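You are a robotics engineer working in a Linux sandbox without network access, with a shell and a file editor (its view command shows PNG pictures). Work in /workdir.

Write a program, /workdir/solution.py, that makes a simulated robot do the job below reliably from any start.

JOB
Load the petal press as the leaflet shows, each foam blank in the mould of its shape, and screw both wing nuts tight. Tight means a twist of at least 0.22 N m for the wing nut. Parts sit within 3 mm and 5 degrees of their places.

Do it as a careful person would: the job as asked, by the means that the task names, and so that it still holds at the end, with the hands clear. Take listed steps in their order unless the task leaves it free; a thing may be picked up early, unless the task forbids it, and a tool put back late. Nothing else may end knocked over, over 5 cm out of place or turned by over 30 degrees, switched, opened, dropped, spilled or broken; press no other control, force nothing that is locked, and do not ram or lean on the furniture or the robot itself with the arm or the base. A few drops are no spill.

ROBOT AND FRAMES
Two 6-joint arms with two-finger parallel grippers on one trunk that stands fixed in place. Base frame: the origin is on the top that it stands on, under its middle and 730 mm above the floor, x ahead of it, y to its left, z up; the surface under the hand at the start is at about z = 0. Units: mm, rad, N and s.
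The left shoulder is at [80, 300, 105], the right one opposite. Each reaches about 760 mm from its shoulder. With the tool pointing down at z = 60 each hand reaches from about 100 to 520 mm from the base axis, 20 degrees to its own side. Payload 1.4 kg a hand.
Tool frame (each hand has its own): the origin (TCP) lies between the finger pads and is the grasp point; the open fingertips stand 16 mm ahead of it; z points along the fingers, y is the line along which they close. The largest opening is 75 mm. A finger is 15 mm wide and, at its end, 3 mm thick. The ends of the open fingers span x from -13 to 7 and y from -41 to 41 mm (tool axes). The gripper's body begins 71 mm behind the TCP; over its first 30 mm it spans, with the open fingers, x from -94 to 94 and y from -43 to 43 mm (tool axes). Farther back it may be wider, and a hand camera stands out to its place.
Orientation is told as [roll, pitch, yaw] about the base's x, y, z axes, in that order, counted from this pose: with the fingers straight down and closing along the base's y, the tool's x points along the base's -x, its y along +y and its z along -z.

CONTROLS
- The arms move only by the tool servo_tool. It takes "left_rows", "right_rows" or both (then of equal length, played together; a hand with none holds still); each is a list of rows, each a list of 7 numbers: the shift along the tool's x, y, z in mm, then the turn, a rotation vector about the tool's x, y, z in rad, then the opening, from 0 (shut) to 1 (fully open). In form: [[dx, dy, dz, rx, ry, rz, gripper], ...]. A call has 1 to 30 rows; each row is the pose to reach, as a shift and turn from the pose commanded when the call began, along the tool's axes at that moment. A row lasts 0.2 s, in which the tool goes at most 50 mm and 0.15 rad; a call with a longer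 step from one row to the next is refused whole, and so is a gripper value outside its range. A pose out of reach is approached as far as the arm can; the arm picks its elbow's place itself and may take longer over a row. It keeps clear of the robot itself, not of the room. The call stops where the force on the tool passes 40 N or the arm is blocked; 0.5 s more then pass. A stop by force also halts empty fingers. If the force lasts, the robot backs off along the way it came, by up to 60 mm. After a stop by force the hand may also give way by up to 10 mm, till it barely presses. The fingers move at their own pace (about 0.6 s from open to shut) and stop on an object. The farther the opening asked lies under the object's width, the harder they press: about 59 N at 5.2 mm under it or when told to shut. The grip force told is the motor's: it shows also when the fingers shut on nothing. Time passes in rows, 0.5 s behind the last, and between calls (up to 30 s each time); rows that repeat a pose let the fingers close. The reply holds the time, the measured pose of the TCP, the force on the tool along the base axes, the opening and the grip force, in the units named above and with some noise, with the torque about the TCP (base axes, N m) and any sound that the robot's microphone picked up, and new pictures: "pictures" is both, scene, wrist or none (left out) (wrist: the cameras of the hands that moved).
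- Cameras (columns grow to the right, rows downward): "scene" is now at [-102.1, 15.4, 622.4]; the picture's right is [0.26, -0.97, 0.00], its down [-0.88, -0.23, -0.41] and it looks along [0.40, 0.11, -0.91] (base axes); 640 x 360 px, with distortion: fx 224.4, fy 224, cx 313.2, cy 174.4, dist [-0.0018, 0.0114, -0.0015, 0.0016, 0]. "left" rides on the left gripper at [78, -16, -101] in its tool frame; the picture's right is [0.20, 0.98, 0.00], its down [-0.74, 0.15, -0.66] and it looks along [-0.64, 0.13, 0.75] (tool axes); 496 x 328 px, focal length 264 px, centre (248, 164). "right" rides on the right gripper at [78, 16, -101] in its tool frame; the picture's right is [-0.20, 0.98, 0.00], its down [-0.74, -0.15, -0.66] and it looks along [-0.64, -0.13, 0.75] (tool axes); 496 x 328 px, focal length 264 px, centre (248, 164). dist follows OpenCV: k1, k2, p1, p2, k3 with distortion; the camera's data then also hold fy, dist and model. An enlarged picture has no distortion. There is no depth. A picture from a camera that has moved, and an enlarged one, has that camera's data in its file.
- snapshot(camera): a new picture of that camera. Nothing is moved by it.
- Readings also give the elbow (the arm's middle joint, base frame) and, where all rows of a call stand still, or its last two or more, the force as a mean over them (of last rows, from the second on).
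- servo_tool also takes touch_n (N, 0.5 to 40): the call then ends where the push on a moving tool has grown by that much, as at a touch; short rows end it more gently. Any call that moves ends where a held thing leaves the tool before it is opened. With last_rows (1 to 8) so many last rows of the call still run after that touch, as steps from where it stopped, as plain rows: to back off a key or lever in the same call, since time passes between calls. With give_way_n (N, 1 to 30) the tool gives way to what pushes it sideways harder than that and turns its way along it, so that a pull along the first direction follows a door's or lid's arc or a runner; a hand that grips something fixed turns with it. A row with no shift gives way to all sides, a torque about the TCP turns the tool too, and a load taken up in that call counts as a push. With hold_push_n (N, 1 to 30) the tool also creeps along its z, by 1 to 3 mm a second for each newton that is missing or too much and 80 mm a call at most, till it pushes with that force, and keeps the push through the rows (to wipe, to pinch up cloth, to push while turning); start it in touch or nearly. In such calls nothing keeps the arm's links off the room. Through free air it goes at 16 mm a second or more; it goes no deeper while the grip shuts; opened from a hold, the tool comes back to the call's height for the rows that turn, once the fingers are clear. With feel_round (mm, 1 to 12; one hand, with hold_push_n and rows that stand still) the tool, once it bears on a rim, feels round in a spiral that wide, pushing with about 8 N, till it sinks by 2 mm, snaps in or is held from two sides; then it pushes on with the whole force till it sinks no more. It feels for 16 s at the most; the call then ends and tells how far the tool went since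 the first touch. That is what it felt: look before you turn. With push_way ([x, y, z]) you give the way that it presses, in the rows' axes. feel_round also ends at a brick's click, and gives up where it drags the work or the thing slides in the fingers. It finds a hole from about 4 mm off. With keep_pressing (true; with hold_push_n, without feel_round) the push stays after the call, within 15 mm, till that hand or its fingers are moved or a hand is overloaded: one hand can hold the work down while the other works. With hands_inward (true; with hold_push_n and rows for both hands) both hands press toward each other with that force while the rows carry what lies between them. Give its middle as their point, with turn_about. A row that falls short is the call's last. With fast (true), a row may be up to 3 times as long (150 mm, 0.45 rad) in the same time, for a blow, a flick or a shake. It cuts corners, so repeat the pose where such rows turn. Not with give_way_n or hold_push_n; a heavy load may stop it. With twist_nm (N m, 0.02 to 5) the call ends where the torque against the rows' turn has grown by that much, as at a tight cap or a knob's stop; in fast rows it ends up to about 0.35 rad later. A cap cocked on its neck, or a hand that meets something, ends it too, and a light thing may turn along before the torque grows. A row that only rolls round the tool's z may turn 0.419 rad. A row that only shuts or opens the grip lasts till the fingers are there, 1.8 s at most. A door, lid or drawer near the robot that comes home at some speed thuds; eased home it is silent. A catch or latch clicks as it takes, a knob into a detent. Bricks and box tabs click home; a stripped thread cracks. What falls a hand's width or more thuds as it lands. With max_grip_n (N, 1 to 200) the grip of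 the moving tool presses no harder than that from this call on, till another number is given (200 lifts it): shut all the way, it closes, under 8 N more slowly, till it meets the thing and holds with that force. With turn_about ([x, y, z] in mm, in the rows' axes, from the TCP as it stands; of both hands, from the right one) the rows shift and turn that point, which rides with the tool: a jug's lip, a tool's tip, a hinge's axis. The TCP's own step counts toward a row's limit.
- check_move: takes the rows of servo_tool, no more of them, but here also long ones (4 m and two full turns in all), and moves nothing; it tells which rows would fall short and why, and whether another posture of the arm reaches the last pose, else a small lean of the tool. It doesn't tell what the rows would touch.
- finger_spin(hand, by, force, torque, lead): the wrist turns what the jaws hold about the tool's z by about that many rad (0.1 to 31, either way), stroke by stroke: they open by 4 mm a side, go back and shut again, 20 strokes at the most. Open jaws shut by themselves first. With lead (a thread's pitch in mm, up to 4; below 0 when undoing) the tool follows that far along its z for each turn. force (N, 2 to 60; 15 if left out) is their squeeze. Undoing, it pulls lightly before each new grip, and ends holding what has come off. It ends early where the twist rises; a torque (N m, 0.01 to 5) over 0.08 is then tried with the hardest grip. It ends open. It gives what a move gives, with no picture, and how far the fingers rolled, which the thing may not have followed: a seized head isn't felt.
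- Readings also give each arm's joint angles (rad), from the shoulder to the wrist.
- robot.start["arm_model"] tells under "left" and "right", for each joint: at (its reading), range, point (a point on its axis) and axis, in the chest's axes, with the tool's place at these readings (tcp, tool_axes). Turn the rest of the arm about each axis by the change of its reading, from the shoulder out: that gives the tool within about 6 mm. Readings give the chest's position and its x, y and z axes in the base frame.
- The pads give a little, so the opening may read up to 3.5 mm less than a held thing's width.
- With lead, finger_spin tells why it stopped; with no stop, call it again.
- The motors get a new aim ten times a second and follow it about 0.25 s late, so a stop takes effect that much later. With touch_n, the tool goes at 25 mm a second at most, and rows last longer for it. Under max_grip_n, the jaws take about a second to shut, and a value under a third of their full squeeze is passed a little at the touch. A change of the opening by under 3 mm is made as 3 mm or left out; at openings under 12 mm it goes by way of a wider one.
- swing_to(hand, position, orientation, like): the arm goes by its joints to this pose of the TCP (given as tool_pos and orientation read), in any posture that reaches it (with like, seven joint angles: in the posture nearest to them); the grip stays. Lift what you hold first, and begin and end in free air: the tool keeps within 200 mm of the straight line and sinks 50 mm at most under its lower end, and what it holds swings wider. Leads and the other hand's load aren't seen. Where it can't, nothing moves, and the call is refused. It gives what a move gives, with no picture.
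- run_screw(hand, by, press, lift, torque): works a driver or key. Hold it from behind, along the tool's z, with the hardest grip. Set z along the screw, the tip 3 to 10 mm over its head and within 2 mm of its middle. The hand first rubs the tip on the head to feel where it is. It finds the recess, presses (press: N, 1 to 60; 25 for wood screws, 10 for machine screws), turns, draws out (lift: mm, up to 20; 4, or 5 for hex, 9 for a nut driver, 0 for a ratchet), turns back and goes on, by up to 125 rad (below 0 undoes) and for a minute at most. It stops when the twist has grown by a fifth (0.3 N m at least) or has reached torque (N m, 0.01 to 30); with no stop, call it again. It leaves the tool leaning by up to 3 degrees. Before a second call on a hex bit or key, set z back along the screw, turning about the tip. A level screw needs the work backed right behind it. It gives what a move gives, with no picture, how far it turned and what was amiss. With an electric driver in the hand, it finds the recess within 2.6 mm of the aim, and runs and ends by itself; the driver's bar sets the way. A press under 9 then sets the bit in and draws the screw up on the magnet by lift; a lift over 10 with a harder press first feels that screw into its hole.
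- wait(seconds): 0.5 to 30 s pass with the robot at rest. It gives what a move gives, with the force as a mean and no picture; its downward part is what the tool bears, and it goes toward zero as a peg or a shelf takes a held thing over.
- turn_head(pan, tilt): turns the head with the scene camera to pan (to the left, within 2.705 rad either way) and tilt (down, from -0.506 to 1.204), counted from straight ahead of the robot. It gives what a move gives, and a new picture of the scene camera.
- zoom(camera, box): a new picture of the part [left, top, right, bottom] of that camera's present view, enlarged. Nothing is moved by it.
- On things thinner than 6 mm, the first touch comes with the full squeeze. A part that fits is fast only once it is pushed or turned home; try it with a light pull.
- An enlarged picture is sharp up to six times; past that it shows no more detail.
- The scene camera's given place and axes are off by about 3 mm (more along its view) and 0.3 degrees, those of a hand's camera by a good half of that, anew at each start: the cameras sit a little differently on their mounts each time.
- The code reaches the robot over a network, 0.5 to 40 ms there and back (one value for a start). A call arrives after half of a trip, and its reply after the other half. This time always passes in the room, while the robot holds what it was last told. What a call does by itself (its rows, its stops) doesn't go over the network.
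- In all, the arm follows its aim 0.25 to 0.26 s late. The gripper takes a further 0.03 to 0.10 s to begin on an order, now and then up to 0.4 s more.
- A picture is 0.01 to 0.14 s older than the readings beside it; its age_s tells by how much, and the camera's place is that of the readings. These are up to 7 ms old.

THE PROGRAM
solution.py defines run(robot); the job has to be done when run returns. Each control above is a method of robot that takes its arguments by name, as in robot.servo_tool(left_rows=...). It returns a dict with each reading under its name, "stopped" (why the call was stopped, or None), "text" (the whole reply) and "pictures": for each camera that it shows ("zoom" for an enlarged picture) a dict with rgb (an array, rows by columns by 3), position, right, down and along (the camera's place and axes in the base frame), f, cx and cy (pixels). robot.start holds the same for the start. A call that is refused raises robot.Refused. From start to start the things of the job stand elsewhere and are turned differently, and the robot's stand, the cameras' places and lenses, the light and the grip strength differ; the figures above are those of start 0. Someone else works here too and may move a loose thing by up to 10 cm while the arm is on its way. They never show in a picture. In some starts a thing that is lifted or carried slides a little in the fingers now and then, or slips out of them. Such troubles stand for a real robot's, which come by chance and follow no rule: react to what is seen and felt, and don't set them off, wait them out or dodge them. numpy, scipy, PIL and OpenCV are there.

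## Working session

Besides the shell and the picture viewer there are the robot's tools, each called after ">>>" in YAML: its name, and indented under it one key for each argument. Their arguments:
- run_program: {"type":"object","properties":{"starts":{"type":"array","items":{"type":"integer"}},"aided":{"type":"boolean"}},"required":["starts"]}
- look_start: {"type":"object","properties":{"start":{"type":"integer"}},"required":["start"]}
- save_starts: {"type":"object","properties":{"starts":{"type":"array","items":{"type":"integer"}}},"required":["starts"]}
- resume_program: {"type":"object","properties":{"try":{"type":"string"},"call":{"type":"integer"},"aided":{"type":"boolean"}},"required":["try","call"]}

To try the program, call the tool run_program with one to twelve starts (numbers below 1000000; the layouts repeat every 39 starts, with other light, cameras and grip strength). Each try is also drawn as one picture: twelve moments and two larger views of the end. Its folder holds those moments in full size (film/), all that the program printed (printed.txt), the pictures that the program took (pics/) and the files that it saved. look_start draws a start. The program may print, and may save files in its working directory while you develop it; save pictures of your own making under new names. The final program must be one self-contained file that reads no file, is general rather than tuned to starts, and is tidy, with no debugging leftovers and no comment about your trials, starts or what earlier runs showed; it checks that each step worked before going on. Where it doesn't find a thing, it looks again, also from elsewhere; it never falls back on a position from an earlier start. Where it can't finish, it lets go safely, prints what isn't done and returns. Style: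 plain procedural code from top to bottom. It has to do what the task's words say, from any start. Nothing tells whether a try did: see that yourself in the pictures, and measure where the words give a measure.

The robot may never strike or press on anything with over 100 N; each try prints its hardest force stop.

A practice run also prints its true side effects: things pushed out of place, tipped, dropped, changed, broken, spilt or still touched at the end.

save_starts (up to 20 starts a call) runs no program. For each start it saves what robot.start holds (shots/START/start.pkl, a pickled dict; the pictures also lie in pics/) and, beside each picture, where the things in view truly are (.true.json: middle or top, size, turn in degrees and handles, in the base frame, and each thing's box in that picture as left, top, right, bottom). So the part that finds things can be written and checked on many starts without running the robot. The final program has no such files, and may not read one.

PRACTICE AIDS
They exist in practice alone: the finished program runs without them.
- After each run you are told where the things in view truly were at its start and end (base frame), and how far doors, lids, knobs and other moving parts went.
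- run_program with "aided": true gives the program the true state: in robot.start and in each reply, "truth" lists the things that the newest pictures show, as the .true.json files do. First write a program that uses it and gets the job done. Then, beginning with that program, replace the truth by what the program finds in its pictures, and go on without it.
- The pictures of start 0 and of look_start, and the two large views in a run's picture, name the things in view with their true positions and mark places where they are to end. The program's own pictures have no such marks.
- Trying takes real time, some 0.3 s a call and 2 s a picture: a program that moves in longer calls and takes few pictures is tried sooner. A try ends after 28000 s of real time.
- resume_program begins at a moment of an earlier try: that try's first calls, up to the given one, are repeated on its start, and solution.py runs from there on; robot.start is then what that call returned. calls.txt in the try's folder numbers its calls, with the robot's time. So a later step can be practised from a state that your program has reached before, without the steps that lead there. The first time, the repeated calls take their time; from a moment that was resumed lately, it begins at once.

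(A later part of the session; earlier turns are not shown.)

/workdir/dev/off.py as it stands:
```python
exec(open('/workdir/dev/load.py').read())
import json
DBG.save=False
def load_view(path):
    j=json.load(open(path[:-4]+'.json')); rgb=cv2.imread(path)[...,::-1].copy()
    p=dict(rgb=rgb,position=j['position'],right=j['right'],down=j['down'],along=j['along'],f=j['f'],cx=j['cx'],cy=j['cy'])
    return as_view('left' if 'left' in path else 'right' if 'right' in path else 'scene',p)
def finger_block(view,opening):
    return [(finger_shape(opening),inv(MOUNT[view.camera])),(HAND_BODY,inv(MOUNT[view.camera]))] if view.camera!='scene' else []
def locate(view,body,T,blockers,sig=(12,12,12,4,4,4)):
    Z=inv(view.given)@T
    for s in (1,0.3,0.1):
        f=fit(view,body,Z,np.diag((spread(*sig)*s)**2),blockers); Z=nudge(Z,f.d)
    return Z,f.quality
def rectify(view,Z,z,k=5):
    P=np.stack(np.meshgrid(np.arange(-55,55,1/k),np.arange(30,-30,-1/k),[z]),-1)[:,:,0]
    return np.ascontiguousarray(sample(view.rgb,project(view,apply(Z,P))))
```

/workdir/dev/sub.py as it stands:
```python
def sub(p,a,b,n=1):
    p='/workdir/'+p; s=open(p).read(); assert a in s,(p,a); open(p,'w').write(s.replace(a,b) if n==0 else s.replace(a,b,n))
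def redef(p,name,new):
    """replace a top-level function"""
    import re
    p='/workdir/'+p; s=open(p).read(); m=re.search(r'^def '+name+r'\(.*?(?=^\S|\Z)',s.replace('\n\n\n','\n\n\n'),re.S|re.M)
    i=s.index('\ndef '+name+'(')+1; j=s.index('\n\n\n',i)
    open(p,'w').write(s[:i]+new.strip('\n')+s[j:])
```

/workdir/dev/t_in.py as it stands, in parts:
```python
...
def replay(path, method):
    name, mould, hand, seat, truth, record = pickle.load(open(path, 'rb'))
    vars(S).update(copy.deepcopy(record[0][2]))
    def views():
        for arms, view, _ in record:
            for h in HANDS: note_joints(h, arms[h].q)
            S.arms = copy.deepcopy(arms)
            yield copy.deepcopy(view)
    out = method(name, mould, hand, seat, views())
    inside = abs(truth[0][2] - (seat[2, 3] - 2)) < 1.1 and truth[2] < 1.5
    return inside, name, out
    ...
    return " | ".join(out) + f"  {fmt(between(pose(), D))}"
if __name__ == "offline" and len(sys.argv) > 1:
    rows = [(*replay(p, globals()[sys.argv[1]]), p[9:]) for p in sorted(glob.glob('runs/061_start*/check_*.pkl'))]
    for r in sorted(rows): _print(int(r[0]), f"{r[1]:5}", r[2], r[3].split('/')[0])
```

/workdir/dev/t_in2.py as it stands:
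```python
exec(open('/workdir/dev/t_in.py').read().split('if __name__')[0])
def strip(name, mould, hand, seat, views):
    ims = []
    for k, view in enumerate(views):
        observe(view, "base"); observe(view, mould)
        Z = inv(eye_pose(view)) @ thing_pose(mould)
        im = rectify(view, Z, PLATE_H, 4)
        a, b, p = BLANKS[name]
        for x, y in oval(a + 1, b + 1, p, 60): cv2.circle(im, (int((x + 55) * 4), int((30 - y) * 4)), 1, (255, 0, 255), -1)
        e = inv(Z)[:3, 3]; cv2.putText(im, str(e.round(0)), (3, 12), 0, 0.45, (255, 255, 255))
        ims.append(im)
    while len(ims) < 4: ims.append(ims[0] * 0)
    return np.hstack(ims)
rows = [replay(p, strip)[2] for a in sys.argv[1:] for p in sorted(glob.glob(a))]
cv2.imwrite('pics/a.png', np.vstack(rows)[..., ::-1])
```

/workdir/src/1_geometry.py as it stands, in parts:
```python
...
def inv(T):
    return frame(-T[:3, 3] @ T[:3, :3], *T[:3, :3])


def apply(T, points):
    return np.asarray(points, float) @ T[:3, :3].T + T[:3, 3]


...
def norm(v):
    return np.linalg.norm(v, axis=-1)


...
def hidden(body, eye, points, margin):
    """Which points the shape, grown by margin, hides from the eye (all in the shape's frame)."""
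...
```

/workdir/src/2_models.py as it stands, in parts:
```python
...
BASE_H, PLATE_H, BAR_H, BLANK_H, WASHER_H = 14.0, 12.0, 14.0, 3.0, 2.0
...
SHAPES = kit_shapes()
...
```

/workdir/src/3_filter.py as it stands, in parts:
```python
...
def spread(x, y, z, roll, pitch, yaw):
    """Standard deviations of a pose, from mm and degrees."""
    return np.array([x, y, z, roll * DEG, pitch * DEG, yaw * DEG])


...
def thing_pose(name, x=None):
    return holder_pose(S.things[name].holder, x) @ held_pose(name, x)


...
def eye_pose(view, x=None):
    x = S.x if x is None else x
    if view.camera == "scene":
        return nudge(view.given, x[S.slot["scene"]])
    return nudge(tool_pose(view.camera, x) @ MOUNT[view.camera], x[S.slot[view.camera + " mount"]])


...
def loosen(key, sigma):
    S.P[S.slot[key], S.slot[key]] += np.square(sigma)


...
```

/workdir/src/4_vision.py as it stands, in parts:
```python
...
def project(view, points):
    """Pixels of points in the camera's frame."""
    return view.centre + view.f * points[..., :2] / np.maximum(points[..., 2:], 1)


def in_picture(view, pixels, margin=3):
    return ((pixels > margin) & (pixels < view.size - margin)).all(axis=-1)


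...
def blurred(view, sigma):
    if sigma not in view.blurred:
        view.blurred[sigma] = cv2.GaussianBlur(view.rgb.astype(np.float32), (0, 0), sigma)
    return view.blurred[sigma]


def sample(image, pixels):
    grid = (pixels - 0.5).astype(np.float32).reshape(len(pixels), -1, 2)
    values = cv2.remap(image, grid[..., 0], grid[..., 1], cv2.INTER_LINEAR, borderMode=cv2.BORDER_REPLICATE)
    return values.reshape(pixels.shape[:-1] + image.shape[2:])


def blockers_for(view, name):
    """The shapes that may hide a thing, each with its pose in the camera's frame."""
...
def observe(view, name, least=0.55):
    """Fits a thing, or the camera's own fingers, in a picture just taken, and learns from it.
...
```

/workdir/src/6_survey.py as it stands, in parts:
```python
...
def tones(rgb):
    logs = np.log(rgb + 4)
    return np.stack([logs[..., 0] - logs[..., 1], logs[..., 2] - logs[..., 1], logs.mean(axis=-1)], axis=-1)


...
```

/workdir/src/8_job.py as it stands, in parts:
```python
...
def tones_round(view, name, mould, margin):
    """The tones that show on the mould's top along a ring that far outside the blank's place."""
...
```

```bash
cd /workdir && for s in 98 99 100 101 102 103 104 105 106 107 108 109; do echo "== $s"; grep -h '@ held\|@ check\|gripped [lt][eiu][al]\|! s' runs/062_start$s/log.txt | sed -e 's/in hand.*//; s/\.0\b//g; s/! setback: the/!/; s/000000.*//; s/99999.*//' | tr -s ' ' | awk '/gripped/{printf "g%s ", $3; next} /@ held/{printf "\n  HELD %s %s %s %s %s %s %s %s %s %s", $3,$6,$7,$8,$9,$10,$11,$12,$13,$14; next} /@ check/{printf " [%s z%s yaw%s t%s] ", $4,$7,$8,$9; next} {printf " %s ", substr($0,1,22)}'; echo; done | cut -c1-330
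```

```text
== 98
g29.1 
  HELD leaf [-3.35 -0.08 17.56 -0.08 -0.5 -0.17] 29.1   [False z26], yaw164, t4)]   ! leaf isn't in its p g0  ! fingers have missed   [True z24], yaw163, t0)] g34.2 
  HELD lily [-2.7 0.16 18.76 0.02 -0.55 -0.15] 29.4   [False z38], yaw163, t3)]   ! lily isn't in its p g0  ! fingers have missed   [True z36], yaw160, t0)] gmould: g36.2 
  HELD tulip [ 0.7 -4.55 18.54 -0.92 -0.04 0.05] 36.2  [False z51], yaw164, t8)]   ! tulip isn't in its  g0  ! fingers have missed   [True z48], yaw162, t0)] 
== 99
g28.9 
  HELD leaf [-0.23 -3.62 16.44 -0.53 -0.23 -0.15] 28.9   [False z27], yaw-158, t9)]   ! leaf isn't in its p g28.6 
  HELD leaf [-0.32 -0.05 14.67 -0.68 -0.16 -0.47] 28.6   [False z26], yaw-160, t4)]   ! leaf isn't in its p g0  ! fingers have missed   [True z24], yaw-156, t0)] g34 
  HELD lily [-0.1 0. 16.65 0.08 -0.73 -5.6 ] 34  [False z38], yaw-162, t4)]   ! lily isn't in its p g0  ! fingers have missed   [True z36], yaw-160, t0)] gmould: g37 
  HELD tulip [-0.29 0.18 17.04 0.1 -0.94 -9.72] 37   [True z48], yaw-163, t0)] 
== 100
g27.8 
  HELD leaf [-2.69 -0.34 18.5 -0.3 -0.6 0.39] 27.8   [False z26], yaw-162, t4)]   ! leaf isn't in its p g22.4  ! slip leaf [246.51 22  ! leaf has slipped out  [False z26], yaw-161, t4)] g20.8  ! slip leaf [245.57 22  ! leaf has slipped out g0  ! fingers have missed   [True z24], yaw-162, t0)] g34.2 
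  HELD lily [-3.92 0.31 15.02 -0.42 -0.52 -0.25] 34.2   [False z38], yaw-163, t3)]   ! lily isn't in its p g0  ! fingers have missed   [True z36], yaw-164, t0)] gmould: g35.2 
  HELD tulip [ 4.73 -0.14 19.02 -0.41 -1.32 0.03] 35.2  [False z50], yaw-163, t3)]   ! tulip isn't in its  g36.6 
  HELD tulip [-0.17 -0.34 14.2 -0.6 -0.93 -0.04] 36.6   [True z48], yaw-161, t0)] 
== 101
g28.6 
  HELD leaf [ 0.23 -3.55 19.65 -0.42 0.09 -0.17] 28.6  [False z27], yaw23, t0)]   ! leaf isn't in its p  ! leaf needs another g  [True z24], yaw24, t0)] g34.2 
  HELD lily [ 3.58 -0.19 16.78 -0.06 -0.14 0.44] 34.2  [False z38], yaw-156, t3)]   ! lily isn't in its p g0.7  ! fingers have missed   [True z36], yaw-153, t0)] gmould: g35.2 
  HELD tulip [ 4.48 0.37 17.24 0.32 -1.18 -0.44] 35.2  [False z50], yaw23, t3)]   ! tulip isn't in its  g36.7 
  HELD tulip [ 0.57 -0.2 14.37 -0.46 -0.61 0.17] 36.7  [True z48], yaw26, t0)] 
== 102
g28.6 
  HELD leaf [ 0.26 -4.06 19.14 -0.13 -0.32 0.22] 28.6  [False z28], yaw-141, t7)]   ! leaf isn't in its p g0  ! fingers have missed   [True z24], yaw-143, t0)] g34 
  HELD lily [ 2.44 -0.45 18.22 -0.07 0.04 0.08] 34  [True z36], yaw-142, t0)] gmould: g35.6 
  HELD tulip [-0.63 -0.1 19.01 0.62 -1.34 -9.93] 35.6   [False z50], yaw-150, t4)]   ! tulip isn't in its  g30.4  ! slip tulip [398.8 20  ! tulip has slipped ou g37 
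  HELD tulip [ 0.16 -0.61 13.16 -0.37 -0.62 -0.06] 37  [False z48], yaw-140, t180)]   ! tulip isn't in its  g0  ! fingers have missed   [False z48], yaw-140, t180)] g0  ! fingers have missed   ! tulip is out of reac  [False z48], yaw-140, t180)] g0  ! fingers have missed   ! tulip is out of reac  [False z48], yaw-140, t180)] 
== 103
g27.9 
  HELD leaf [ 2.95 0.22 17.01 -0.12 -0.32 0.29] 27.9  [False z26], yaw-170, t4)]   ! leaf isn't in its p g0  ! fingers have missed   [True z24], yaw-171, t0)] g32.4 
  HELD lily [-2.06 0.32 15.2 -0.42 -0.42 -0.32] 32.4   [False z38], yaw-171, t4)]   ! lily isn't in its p g0  ! fingers have missed   [True z36], yaw-170, t0)] gmould: g35.4 
  HELD tulip [ 0.46 -0.01 18.51 0.16 -0.29 13.16] 35.4  [False z52], yaw-158, t0)]   ! tulip isn't in its  g36  ! slip tulip [278.34 2  [False z52], yaw-171, t0)]   ! tulip isn't in its  g36.3 
  HELD tulip [-0.15 0.4 14.09 -0.15 -0.65 -1.05] 36.3   [True z48], yaw-172, t0)] 
== 104
g29.4 
  HELD leaf [ 2.59 -0.44 18.27 -0.07 -0.22 0.11] 29.2  [True z24], yaw-166, t0)] g34.2 
  HELD lily [ 0.01 0.4 15.11 -0.39 -0.41 -6.3 ] 34.2 [False z39], yaw-171, t0)]   ! lily isn't in its p g33.2  ! slip lily [335.06 20  [True z36], yaw-166, t0)] gmould: g35.7 
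  HELD tulip [-0.04 -4.58 18.29 -0.66 -0.34 0.7 ] 35.7  [False z50], yaw-163, t7)]   ! tulip isn't in its  g0.6  ! fingers have missed   [True z48], yaw-165, t0)] 
== 105
g28.1 
  HELD leaf [ 0.04 -3.15 17.17 -0.5 -0.07 -0.08] 28.1  [False z27], yaw165, t11)]   ! leaf isn't in its p g0  ! fingers have missed   [True z24], yaw162, t0)] g34.2 
  HELD lily [-0.09 0.07 15.33 0.5 -0.3 -6.65] 34.2   [False z39], yaw159, t0)]   ! lily isn't in its p g25.2  ! slip lily [370.14 19  ! lily has slipped out  [False z38], yaw165, t4)] g0  ! fingers have missed   ! lily is out of reach  [True z36], yaw165, t0)] gmould: g35.3 
  HELD tulip [ 0.43 -0.37 17.54 -0.11 -0.88 11.8 ] 35.3 [False z50], yaw174, t4)]   ! tulip isn't in its  g27  ! slip tulip [374.95 2  ! tulip has slipped ou  [True z48], yaw170, t0)] 
== 106
g28.3 
  HELD leaf [ 2.51 0.1 16.21 0.3 -0.26 1.02] 28.3  [False z26], yaw-155, t4)]   ! leaf isn't in its p g0  ! fingers have missed   [True z24], yaw-155, t0)] g33.9 
  HELD lily [ 3.02 0.04 17.38 0.98 -0.76 -0.62] 33.9  [False z38], yaw-158, t3)]   ! lily isn't in its p g0  ! fingers have missed   [True z36], yaw-155, t0)] gmould: g35.3 
  HELD tulip [ 0.38 -0.26 17.3 -0.41 0.25 9.55] 35.3  [True z48], yaw-154, t0)] 
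== 107
g28.1 
  HELD leaf [-2.64 -0.43 17.34 0.32 0.33 0.75] 28.1   [False z26], yaw0, t3)]   ! leaf isn't in its p g0  ! fingers have missed   [False z26], yaw1, t4)] g0  ! fingers have missed  g0  ! fingers have missed   [True z24], yaw0, t0)] g34 
  HELD lily [-3.9 -0.09 14.76 -0.45 0.3 -0.26] 30.3   [False z38], yaw-1, t3)]   ! lily isn't in its p g0  ! fingers have missed   [True z36], yaw-3, t0)] gmould: g35.1 
  HELD tulip [ 0. 3.19 17.41 0.27 -0.73 0.6 ] 35.1 [True z48], yaw180, t0)] 
== 108
g28.3 
  HELD leaf [ 0. 0.41 16.85 -0.24 -0.17 -5.35] 28.3  [False z26], yaw145, t5)]   ! leaf isn't in its p g0  ! fingers have missed   [True z24], yaw150, t0)] g32.4 
  HELD lily [-2.32 -0.06 17.5 0.25 -0.45 0.28] 32.4   [False z38], yaw151, t4)]   ! lily isn't in its p g0  ! fingers have missed   [True z36], yaw149, t0)] gmould: g36.7 
  HELD tulip [ 0.63 -0.07 17.96 -1.13 -0.4 14.25] 36.7  [False z52], yaw164, t0)]   ! tulip isn't in its  g35.3 
  HELD tulip [ 0.37 -0.18 14.24 -0.14 -0.46 -0.51] 35  [True z48], yaw151, t0)] 
== 109
g29.2  ! slip leaf [241.93 91  [False z26], yaw-70, t4)]   ! leaf isn't in its p g0  ! fingers have missed   [True z24], yaw-70, t0)]  ! slip orange mould [3   ! orange mould isn't  g34.2  ! slip lily [417.06 31  ! lily has slipped out g32.8 
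  HELD lily [ 0.16 -0.23 16.99 0.21 -0.32 -7.62] 32.8  [False z40], yaw-78, t0)]   ! lily isn't in its p g34.2 
  HELD lily [ 0.75 -0.17 13.01 0.01 0.06 -0.02] 34.2  [True z36], yaw-69, t0)] gmould: g36 
  HELD tulip [ 3.24 0.16 17.23 0.2 -0.59 -0.33] 36  [False z50], yaw-70, t3)]   ! tulip isn't in its  g0  ! fingers have missed   [True z48], yaw-71, t0)] 
```

```bash
cd /workdir && sed -i "s#runs/061_start\*/check#runs/062_start*/check#; s#and truth\[2\] < 1.5#and truth[2] % 180 < 1.5#" dev/t_in.py && ls runs/062_start*/check_*.pkl | wc -l && python3 dev/t_in2.py $(ls runs/062_start103/check_l*.pkl runs/062_start108/check_l*.pkl | head -7)
```

```text
75
```

View /workdir/pics/a.png

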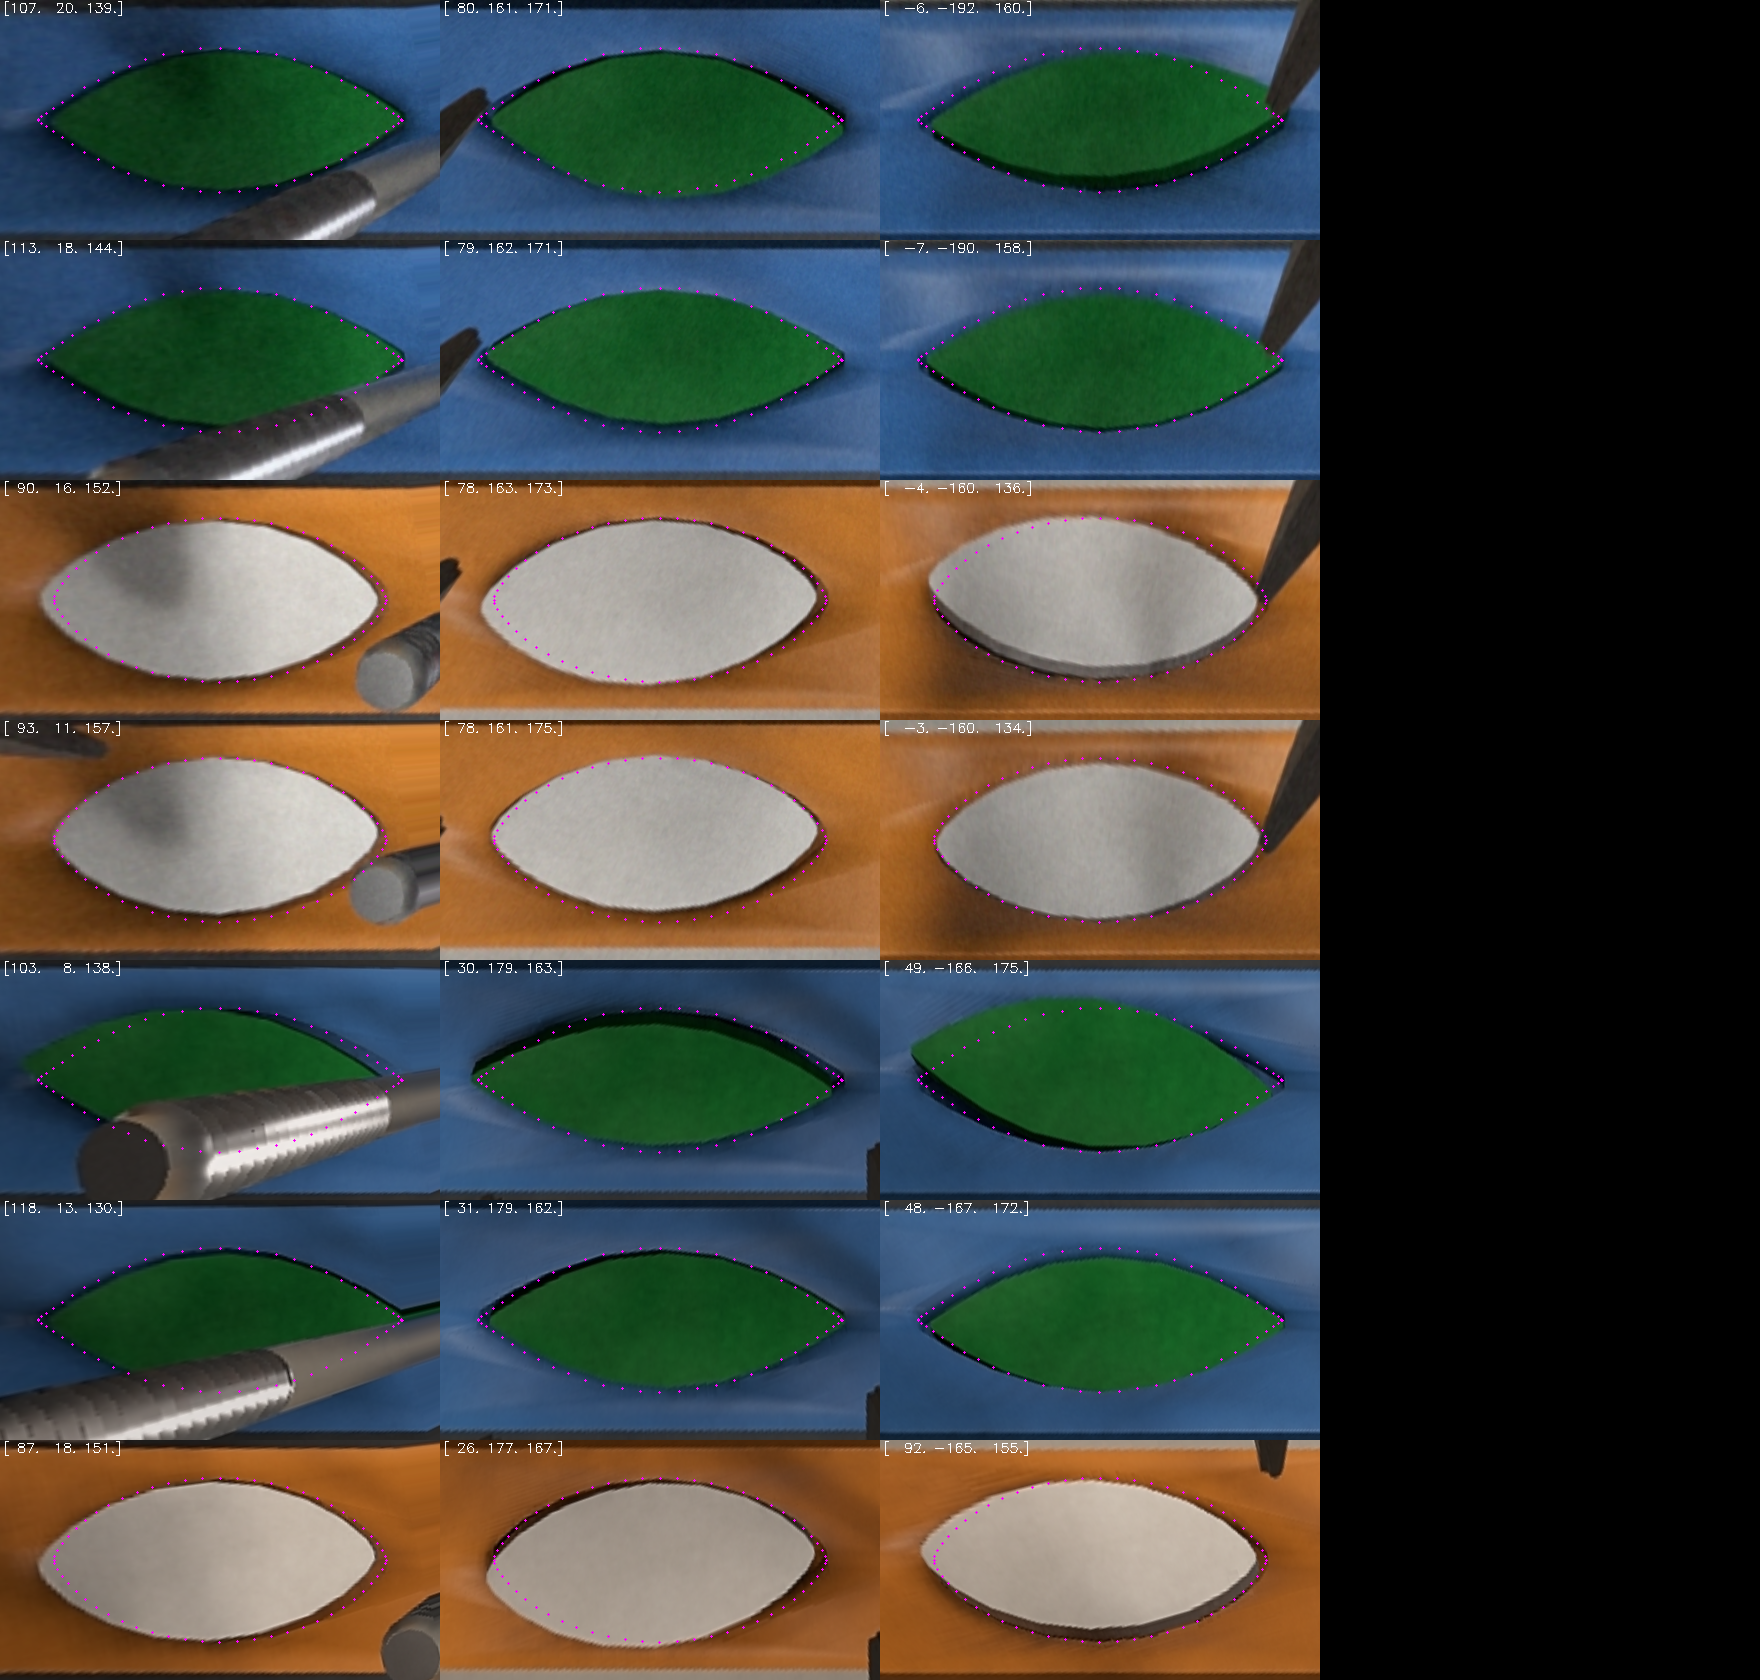

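```bash
cd /workdir && python3 - <<'EOF'
exec(open('/workdir/dev/sub.py').read())
sub('dev/t_in.py','if __name__ ==','''def rings(name, mould, hand, seat, views):
    out = []
    for k, view in enumerate(views):
        observe(view, "base"); loosen(mould, spread(0.7, 0.7, 0, 0, 0, 0.3)); ok = observe(view, mould)
        inner, outer = (tones_round(view, name, mould, margin) for margin in (-9, 7))
        contrast = np.median(inner, axis=0) - np.median(outer, axis=0)
        counts = [int(((tones_round(view, name, mould, m) - np.median(outer, axis=0)) @ contrast / norm(contrast) ** 2 > 0.5).sum()) for m in (1.5, 2, 2.5, 3)]
        out.append(f"{'+' if ok else '-'}{len(outer):2} {norm(contrast):.1f} " + "".join(f"{c:3}" for c in counts))
    return " | ".join(out)
if __name__ ==''')
EOF
python3 dev/t_in.py rings
```

```text
0 leaf  +43 1.5  15 14 13 12 | +80 1.5  27 21 13 10 | +80 1.5  25 21 18 16 start108
0 leaf  +45 1.5   8  8  7  6 | +65 1.4  24 24 22 22 | +80 1.3  38 34 33 27 start101
0 leaf  +45 1.5  29 27 24 21 | +80 1.4  19 14  8  6 | +61 1.5  24 21 20 16 start109
0 leaf  +47 1.4  10  9  9  8 | +70 1.4  29 27 26 25 | +80 1.3  36 29 20 17 start102
0 leaf  +48 1.4  11 10  9  9 | +80 1.4  32 32 32 31 | +61 1.3  24 19 13 10 start99
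0 leaf  +48 1.4  32 25 22 20 | +80 1.4  30 26 20 11 | +80 1.3  24 19 13  7 start106
0 leaf  +50 1.5  14 13 12 12 | +80 1.4  32 32 30 30 | +80 1.3  28 24 22 14 start105
0 leaf  +52 1.4  29 27 24 22 | +80 1.4  28 26 22 19 | +80 1.4  27 25 22 20 start100
0 leaf  +52 1.4  36 31 24 21 | +73 1.4  35 28 22 20 | +80 1.4  27 25 20 15 start107
0 leaf  +53 1.4  35 31 25 21 | +80 1.4  35 25 16  8 | +58 1.4  28 24 16 12 start99
0 leaf  +54 1.5  29 27 24 21 | +80 1.4  30 27 23 16 | +80 1.4  29 22 20 11 start98
0 leaf  +56 1.4  31 28 26 24 | +80 1.4  29 27 24 22 | +80 1.3  29 27 26 23 start107
0 leaf  +60 1.5  20 10  6  3 | +64 1.4  27 19 17 11 | +74 1.4  11  7  5  4 start103
0 leaf  - 0 nan   0  0  0  0 | +80 1.4  30 27 24 20 | +80 1.5  27 24 20 18 start100
0 lily  +65 0.9   7  3  0  0 | +80 0.9  32 27 24 20 | +80 0.8  37 30 20 16 start106
0 lily  +65 1.0  25 20 14 12 | +80 0.8  28 25 21 20 | +80 0.9  40 37 34 29 start105
0 lily  +65 1.0  30 25 22 15 | +80 0.8  32 25 23 19 | +74 1.0  33 27 24 18 start109
0 lily  +66 1.0  23 18 17 14 | +80 1.0  31 25 14 11 | +73 0.7  39 36 29 26 start104
0 lily  +67 0.9  10  2  0  0 | +80 0.9  17  6  0  0 | +66 0.7  31 19  9  7 start99
0 lily  +70 0.9  17 11  6  0 | +80 0.9  24 16  8  0 | +80 0.8  40 31 27 20 start101
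0 lily  +71 0.9  31 25 23 18 | +77 0.8  30 25 21 19 | +74 0.8  29 23 18 14 start103
0 lily  +72 1.0  34 28 26 21 | +80 0.8  27 24 21 18 | +80 0.9  35 22 18 16 start98
0 lily  +77 1.0  35 32 28 25 | +80 1.0  33 30 27 24 | +78 0.8  47 40 34 23 start100
0 lily  +80 1.0  29 24 21 18 | +80 0.8  24 19 18 15 | +80 1.0  24 20 16 15 start108
0 lily  +80 1.0  30 27 23 20 | +80 1.0  28 26 22 19 | +80 0.9  34 25 22 16 start107
0 lily  - 0 nan   0  0  0  0 | +80 0.8  31 24 21 19 | +80 0.9  33 22 17 11 start105
0 tulip +63 2.7  32 30 30 29 | +80 2.9  32 31 30 29 | +76 2.8  31 31 31 30 start103
0 tulip +76 3.2  29 24 17 11 | +80 3.0  30 22 19 17 | +80 3.1  33 29 24 14 start108
0 tulip +76 3.2  33 30 29 25 | +80 3.2  32 29 28 27 | +74 2.9  28 19  2  0 start104
0 tulip +78 3.2  35 33 31 30 | +80 3.1  33 32 31 29 | +80 3.1  32 30 21  7 start98
0 tulip +79 3.2  20 17 15 12 | +79 3.1  22 20 18 16 | +80 3.0  17  9  0  0 start105
0 tulip +80 3.0  15  0  0  0 | +80 3.1  16  1  0  0 | +80 3.0  24 22 18 16 start101
0 tulip +80 3.1  21 18 16 14 | +80 3.2  21 16 15 11 | +80 3.1  21 19 18 16 start102
0 tulip +80 3.2  18  8  0  0 | +80 3.0  19 13  9  1 | +80 3.3  15  2  0  0 start109
0 tulip +80 3.2  27 23 15 10 | +80 3.2  28 18 14 11 | +76 3.0  30 26 19 17 start103
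0 tulip +80 3.4  15  0  0  0 | +80 3.3  10  0  0  0 | +80 3.2  24 20 16 14 start100
1 leaf  +41 1.5   6  4  0  0 | +80 1.5   8  2  0  0 | +80 1.5  18 13  8  3 start100
1 leaf  +42 1.5   6  5  1  0 | +80 1.5  16 11  4  0 | +78 1.4  18  7  5  3 start108
1 leaf  +45 1.4   2  0  0  0 | +70 1.5  12  7  4  0 | +80 1.4  15  9  5  1 start102
1 leaf  +46 1.4   6  3  0  0 | +80 1.4  17  9  3  0 | +80 1.4  11  7  5  2 start98
1 leaf  +46 1.4  11  2  0  0 | +61 1.4  13  4  1  0 | +80 1.4  21 15 10  3 start101
1 leaf  +48 1.5   6  2  0  0 | +80 1.5  12  7  2  0 | +80 1.4  15  7  2  0 start105
1 leaf  +51 1.4  10  8  0  0 | +80 1.4  15  5  2  0 | +80 1.4   8  6  4  0 start106
1 leaf  +51 1.4  13  6  3  0 | +80 1.4  25 23 21 14 | +62 1.4  10  6  1  0 start99
1 leaf  +52 1.5  10  6  3  2 | +66 1.4  14  7  3  0 | +74 1.4   7  2  0  0 start103
1 leaf  +69 1.4  13  7  5  3 | +70 1.4  17  5  2  0 | +75 1.4  18 11  5  1 start104
1 leaf  - 0 nan   0  0  0  0 | +74 1.4  17 12  4  0 | +76 1.4  17 11  5  2 start107
1 leaf  - 0 nan   0  0  0  0 | +75 1.5  12  5  1  0 | +74 1.4  10  4  1  0 start109
1 lily  +51 0.9   9  1  0  0 | +80 1.0   9  3  0  0 | +70 0.8   7  0  0  0 start104
1 lily  +59 1.0  29 24 17 13 | +80 1.0  28 19 12  2 | +80 0.9  33 18  1  0 start100
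1 lily  +62 0.9   6  0  0  0 | +80 0.9   0  0  0  0 | +65 0.7   0  0  0  0 start99
1 lily  +62 1.0  16  8  0  0 | +78 0.8   6  0  0  0 | +71 0.8   4  0  0  0 start103
1 lily  +68 0.9   9  4  0  0 | +80 0.9   8  2  0  0 | +80 0.8  11  3  0  0 start102
1 lily  +68 0.9  23  7  0  0 | +80 0.9  14  9  1  0 | +80 0.9  11  5  0  0 start106
1 lily  +71 1.0  12  3  0  0 | +80 0.8   7  0  0  0 | +72 1.0  12  4  0  0 start109
1 lily  +71 1.0  13  9  5  0 | +80 1.0  12  6  2  0 | +80 0.9  14  0  0  0 start107
1 lily  +72 1.0  16  9  7  3 | +80 0.8   8  4  0  0 | +80 0.9  15  4  1  0 start98
1 lily  +75 1.0   3  0  0  0 | +80 0.8   3  0  0  0 | +80 1.0  14  0  0  0 start108
1 lily  +77 1.0   0  0  0  0 | +80 0.8   4  0  0  0 | +80 0.9   7  2  0  0 start105
1 lily  +78 0.9  20 10  0  0 | +80 0.9  15  4  0  0 | +80 0.9  20  3  0  0 start101
1 tulip +72 3.2   0  0  0  0 | +74 3.0   0  0  0  0 | +80 3.3   0  0  0  0 start109
1 tulip +77 3.1   0  0  0  0 | +80 3.1   0  0  0  0 | +80 3.0   0  0  0  0 start106
1 tulip +80 3.1   0  0  0  0 | +80 3.0   0  0  0  0 | +80 3.0   0  0  0  0 start101
1 tulip +80 3.1   0  0  0  0 | +80 3.1   0  0  0  0 | +75 3.0   0  0  0  0 start99
1 tulip +80 3.2   0  0  0  0 | +80 3.1   0  0  0  0 | +80 3.0   0  0  0  0 start107
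1 tulip +80 3.2   0  0  0  0 | +80 3.3   0  0  0  0 | +72 3.1   0  0  0  0 start104
1 tulip +80 3.3   0  0  0  0 | +80 3.0   0  0  0  0 | +80 3.2   0  0  0  0 start98
1 tulip +80 3.3   0  0  0  0 | +80 3.0   0  0  0  0 | +80 3.3   0  0  0  0 start108
1 tulip +80 3.3   0  0  0  0 | +80 3.3   0  0  0  0 | +76 3.1   0  0  0  0 start103
1 tulip +80 3.4   0  0  0  0 | +80 3.4   0  0  0  0 | +80 3.3   0  0  0  0 start100
1 tulip +80 3.8   0  0  0  0 | +80 3.7   0  0  0  0 | +80 3.7   0  0  0  0 start102
1 tulip +80 3.8   0  0  0  0 | +80 3.8   0  0  0  0 | +80 3.7   0  0  0  0 start102
1 tulip +80 3.8   0  0  0  0 | +80 3.8   0  0  0  0 | +80 3.7   0  0  0  0 start102
1 tulip +80 3.9   0  0  0  0 | +80 3.8   0  0  0  0 | +80 3.7   0  0  0  0 start102
1 tulip - 0 nan   0  0  0  0 | +79 3.1   0  0  0  0 | +80 3.1   0  0  0  0 start105
numpy/_core/fromnumeric.py:3860: RuntimeWarning: Mean of empty slice.
  return _methods._mean(a, axis=axis, dtype=dtype,
numpy/_core/_methods.py:136: RuntimeWarning: invalid value encountered in divide
  ret = um.true_divide(
```

```bash
cd /workdir && python3 - <<'EOF'
exec(open('/workdir/dev/sub.py').read())
sub('dev/t_in.py','if __name__ ==','''def area(name, mould, hand, seat, views):
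    out = []
    for k, view in enumerate(views):
        observe(view, "base"); loosen(mould, spread(0.7, 0.7, 0, 0, 0, 0.3)); ok = observe(view, mould)
        grid = np.array(list(product(np.arange(-55, 55, 0.5), np.arange(-27, 27, 0.5))))
        sides = SHAPES[name].solids[0].planes; sides = sides[np.abs(sides[:, 2]) < 0.5]
        beyond = (grid @ sides[:, :2].T + sides[:, 3]).max(axis=1)
        points = apply(inv(eye_pose(view)) @ thing_pose(mould), np.c_[grid, np.full(len(grid), PLATE_H)])
        shown = in_picture(view, project(view, points))
        for body, T in blockers_for(view, mould):
            shown &= ~hidden(body, inv(T)[:3, 3], apply(inv(T), points), 1.5)
        sh = tones(sample(blurred(view, 0.5), project(view, points)))[:, :2]
        if shown.sum() < 100: out.append("-" * 30); continue
        inner, outer = np.median(sh[shown & (beyond < -5)], axis=0), np.median(sh[shown & (beyond > 5)], axis=0)
        share = (sh - outer) @ (inner - outer) / norm(inner - outer) ** 2
        out.append(f"{shown[np.abs(beyond - 2) < 1].mean():.2f} " + "".join(f"{((share > 0.5) & shown & (beyond > m) & (beyond < 6)).sum() / 4:5.0f}" for m in (1, 1.5, 2, 2.5, 3)))
    return " | ".join(out)
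if __name__ ==''')
EOF
python3 dev/t_in.py area 2>&1 | grep -v Warn
```

```text
0 leaf  ------------------------------ | 1.00   140  104   77   57   40 | 1.00    92   55   29   13    6 start100
0 leaf  0.52   139  116   96   77   60 | 1.00    70   46   30   16    8 | 1.00   247  205  172  144  118 start108
0 leaf  0.56    69   61   54   45   38 | 0.87   276  239  203  166  131 | 1.00   216  167  118   69   22 start101
0 leaf  0.60   100   89   78   67   57 | 0.92   325  282  242  202  164 | 1.00   174  124   76   32   10 start102
0 leaf  0.61   133  102   71   45   26 | 1.00    44   25   14    6    1 | 0.82    70   43   22    8    2 start109
0 leaf  0.62   116  104   91   79   66 | 1.00   316  268  220  171  123 | 0.88   115   72   36   15    4 start99
0 leaf  0.66   117   81   54   34   22 | 1.00    89   52   31   19    9 | 1.00    57   31   14    6    1 start106
0 leaf  0.67   150  134  117  100   84 | 1.00   478  432  384  335  288 | 1.00    71   40   18    5    1 start105
0 leaf  0.80    26    8    1    0    0 | 0.91   105   70   41   19    4 | 0.91    52   38   26   17   10 start103
0 leaf  0.80   150  114   84   58   39 | 1.00   110   78   52   32   20 | 1.00   120   89   62   41   29 start100
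0 leaf  0.81   139   92   59   36   24 | 1.00   120   76   47   27   16 | 1.00   110   78   53   34   21 start107
0 leaf  0.82   128   92   60   33   16 | 1.00   186  149  118   92   68 | 1.00    95   65   45   32   21 start98
0 leaf  0.84   184  144  109   79   56 | 1.00   141  102   72   46   28 | 1.00   158  121   90   64   45 start107
0 leaf  0.91   136   88   55   29   11 | 1.00    74   28    5    0    0 | 0.81   103   62   38   25   16 start99
0 lily  ------------------------------ | 1.00   216  177  138  106   75 | 1.00   133   85   46   23    6 start105
0 lily  0.84   205  162  124   96   70 | 1.00   292  242  196  164  134 | 1.00   218  174  130   96   66 start109
0 lily  0.87   141  101   70   50   33 | 1.00   276  229  189  155  122 | 1.00   374  315  257  208  163 start105
0 lily  0.87   159  122   96   76   58 | 1.00   160  112   73   53   37 | 0.91   426  362  298  246  200 start104
0 lily  0.88    28    4    1    0    0 | 1.00   185  145  109   81   58 | 1.00   222  165  121   88   62 start106
0 lily  0.89    33    7    0    0    0 | 1.00    46   15    2    0    0 | 0.92   160   99   52   25    9 start99
0 lily  0.93    43   16    6    0    0 | 1.00    62   33   11    2    0 | 1.00   284  228  179  144  115 start101
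0 lily  0.95   168  128   92   68   46 | 1.00   182  145  112   84   60 | 0.91   218  167  126   95   68 start103
0 lily  1.00   159  125   95   72   52 | 1.00   195  160  127  102   77 | 1.00   130  101   77   58   43 start108
0 lily  1.00   180  143  109   83   61 | 1.00   173  136  105   79   57 | 1.00   230  180  144  117   92 start107
0 lily  1.00   201  160  123   94   67 | 1.00   197  164  132  105   80 | 1.00   192  132   97   76   57 start98
0 lily  1.00   245  200  158  124   94 | 1.00   220  177  137  106   79 | 1.00   334  268  206  152  116 start100
0 tulip 0.88   348  312  276  242  206 | 1.00   354  318  282  246  210 | 1.00   366  329  292  256  219 start103
0 tulip 1.00    34   13    1    0    0 | 1.00    37   14    1    0    0 | 1.00   166  132  105   80   58 start101
0 tulip 1.00    40   16    2    0    0 | 1.00    30    9    0    0    0 | 1.00   138  106   80   58   40 start100
0 tulip 1.00    48   25    9    1    0 | 1.00    70   43   23   10    1 | 1.00    40   16    3    0    0 start109
0 tulip 1.00   117   90   68   49   30 | 1.00    97   72   51   34   18 | 1.00   180  151  126  104   81 start102
0 tulip 1.00   118   86   64   46   28 | 1.00   174  145  119   96   74 | 1.00    46   26   10    1    0 start105
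0 tulip 1.00   136   98   68   42   26 | 1.00   133   96   67   47   31 | 1.00   230  187  150  121   97 start103
0 tulip 1.00   146  108   77   51   32 | 1.00   222  182  149  123  100 | 1.00   196  150  113   81   56 start108
0 tulip 1.00   253  213  176  140  104 | 1.00   286  247  209  174  139 | 0.99    94   55   22    3    0 start104
0 tulip 1.00   300  259  219  181  142 | 1.00   362  322  284  246  208 | 1.00   140  100   63   28    5 start98
1 leaf  ------------------------------ | 0.90    23    4    0    0    0 | 0.97    30    7    0    0    0 start107
1 leaf  ------------------------------ | 0.93    11    1    0    0    0 | 0.91     9    1    0    0    0 start109
1 leaf  0.55     6    0    0    0    0 | 1.00     5    0    0    0    0 | 1.00    48   17    2    0    0 start100
1 leaf  0.56     8    2    0    0    0 | 1.00    16    3    0    0    0 | 1.00    26    7    1    0    0 start108
1 leaf  0.58     6    1    0    0    0 | 1.00    14    2    0    0    0 | 1.00    17    6    0    0    0 start98
1 leaf  0.59    10    0    0    0    0 | 0.86    14    1    0    0    0 | 1.00    64   23    4    0    0 start101
1 leaf  0.60     0    0    0    0    0 | 0.93    14    4    0    0    0 | 1.00    24    7    0    0    0 start102
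1 leaf  0.67    15    2    0    0    0 | 1.00    70   38   16    3    0 | 0.88    22    4    0    0    0 start99
1 leaf  0.68     3    0    0    0    0 | 1.00    14    2    0    0    0 | 1.00    21    4    0    0    0 start105
1 leaf  0.68    15    4    0    0    0 | 0.93    18    2    0    0    0 | 0.91    10    0    0    0    0 start103
1 leaf  0.76    13    1    0    0    0 | 1.00    16    4    0    0    0 | 1.00    12    3    0    0    0 start106
1 leaf  1.00    21    8    1    0    0 | 0.99    15    2    0    0    0 | 0.94    28    8    0    0    0 start104
1 lily  0.70    25    7    0    0    0 | 1.00    24    6    0    0    0 | 0.91    34    5    0    0    0 start104
1 lily  0.80    31    2    0    0    0 | 1.00    18    0    0    0    0 | 0.90    31    4    0    0    0 start99
1 lily  0.85   108   70   36   14    4 | 1.00    82   45   16    3    0 | 1.00   101   56   18    1    0 start100
1 lily  0.89    18    6    2    0    0 | 1.00    19    4    0    0    0 | 1.00    26    7    0    0    0 start102
1 lily  0.89    44   13    3    0    0 | 1.00    40    4    0    0    0 | 0.92    43    8    0    0    0 start103
1 lily  0.90    54   17    1    0    0 | 1.00    48   10    2    0    0 | 1.00    41   10    2    0    0 start106
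1 lily  0.96    17    5    1    0    0 | 1.00    11    3    0    0    0 | 0.97    23    6    1    0    0 start109
1 lily  0.96    60   23   11    4    0 | 1.00    24    7    1    0    0 | 1.00    44   10    2    0    0 start98
1 lily  1.00     2    0    0    0    0 | 1.00    21    2    0    0    0 | 1.00    13    4    0    0    0 start105
1 lily  1.00    31    0    0    0    0 | 1.00     9    2    0    0    0 | 1.00    52   10    0    0    0 start108
1 lily  1.00    38   14    6    2    0 | 1.00    31   10    2    0    0 | 1.00    51    6    0    0    0 start107
1 lily  1.00    51   19    1    0    0 | 1.00    34    9    0    0    0 | 1.00    60   16    0    0    0 start101
1 tulip ------------------------------ | 1.00     6    0    0    0    0 | 1.00     4    0    0    0    0 start105
1 tulip 0.91     4    0    0    0    0 | 1.00     8    0    0    0    0 | 1.00     7    0    0    0    0 start109
1 tulip 1.00     0    0    0    0    0 | 1.00     0    0    0    0    0 | 1.00     2    0    0    0    0 start102
1 tulip 1.00     0    0    0    0    0 | 1.00     0    0    0    0    0 | 1.00     4    0    0    0    0 start102
1 tulip 1.00     0    0    0    0    0 | 1.00     0    0    0    0    0 | 1.00     6    0    0    0    0 start102
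1 tulip 1.00     0    0    0    0    0 | 1.00     0    0    0    0    0 | 1.00     6    0    0    0    0 start102
1 tulip 1.00     0    0    0    0    0 | 1.00     0    0    0    0    0 | 1.00    11    0    0    0    0 start108
1 tulip 1.00     0    0    0    0    0 | 1.00     2    0    0    0    0 | 1.00     0    0    0    0    0 start98
1 tulip 1.00     0    0    0    0    0 | 1.00     2    0    0    0    0 | 1.00     4    0    0    0    0 start103
1 tulip 1.00     2    0    0    0    0 | 1.00     0    0    0    0    0 | 1.00     0    0    0    0    0 start101
1 tulip 1.00     2    0    0    0    0 | 1.00     0    0    0    0    0 | 1.00     2    0    0    0    0 start106
1 tulip 1.00     2    0    0    0    0 | 1.00     1    0    0    0    0 | 1.00     7    0    0    0    0 start100
1 tulip 1.00     3    0    0    0    0 | 1.00     0    0    0    0    0 | 1.00    14    0    0    0    0 start104
1 tulip 1.00     4    0    0    0    0 | 1.00     2    0    0    0    0 | 1.00     8    0    0    0    0 start99
1 tulip 1.00     4    0    0    0    0 | 1.00     4    0    0    0    0 | 1.00     0    0    0    0    0 start107
```

```bash
cd /workdir && python3 dev/t_in2.py $(ls runs/062_start99/check_leaf*.pkl | tail -1) $(ls runs/062_start100/check_lily*.pkl) $(ls runs/062_start109/check_tulip*.pkl | head -1)  $(ls runs/062_start99/check_lily*.pkl | head -1)
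```

```text
(no output)
```

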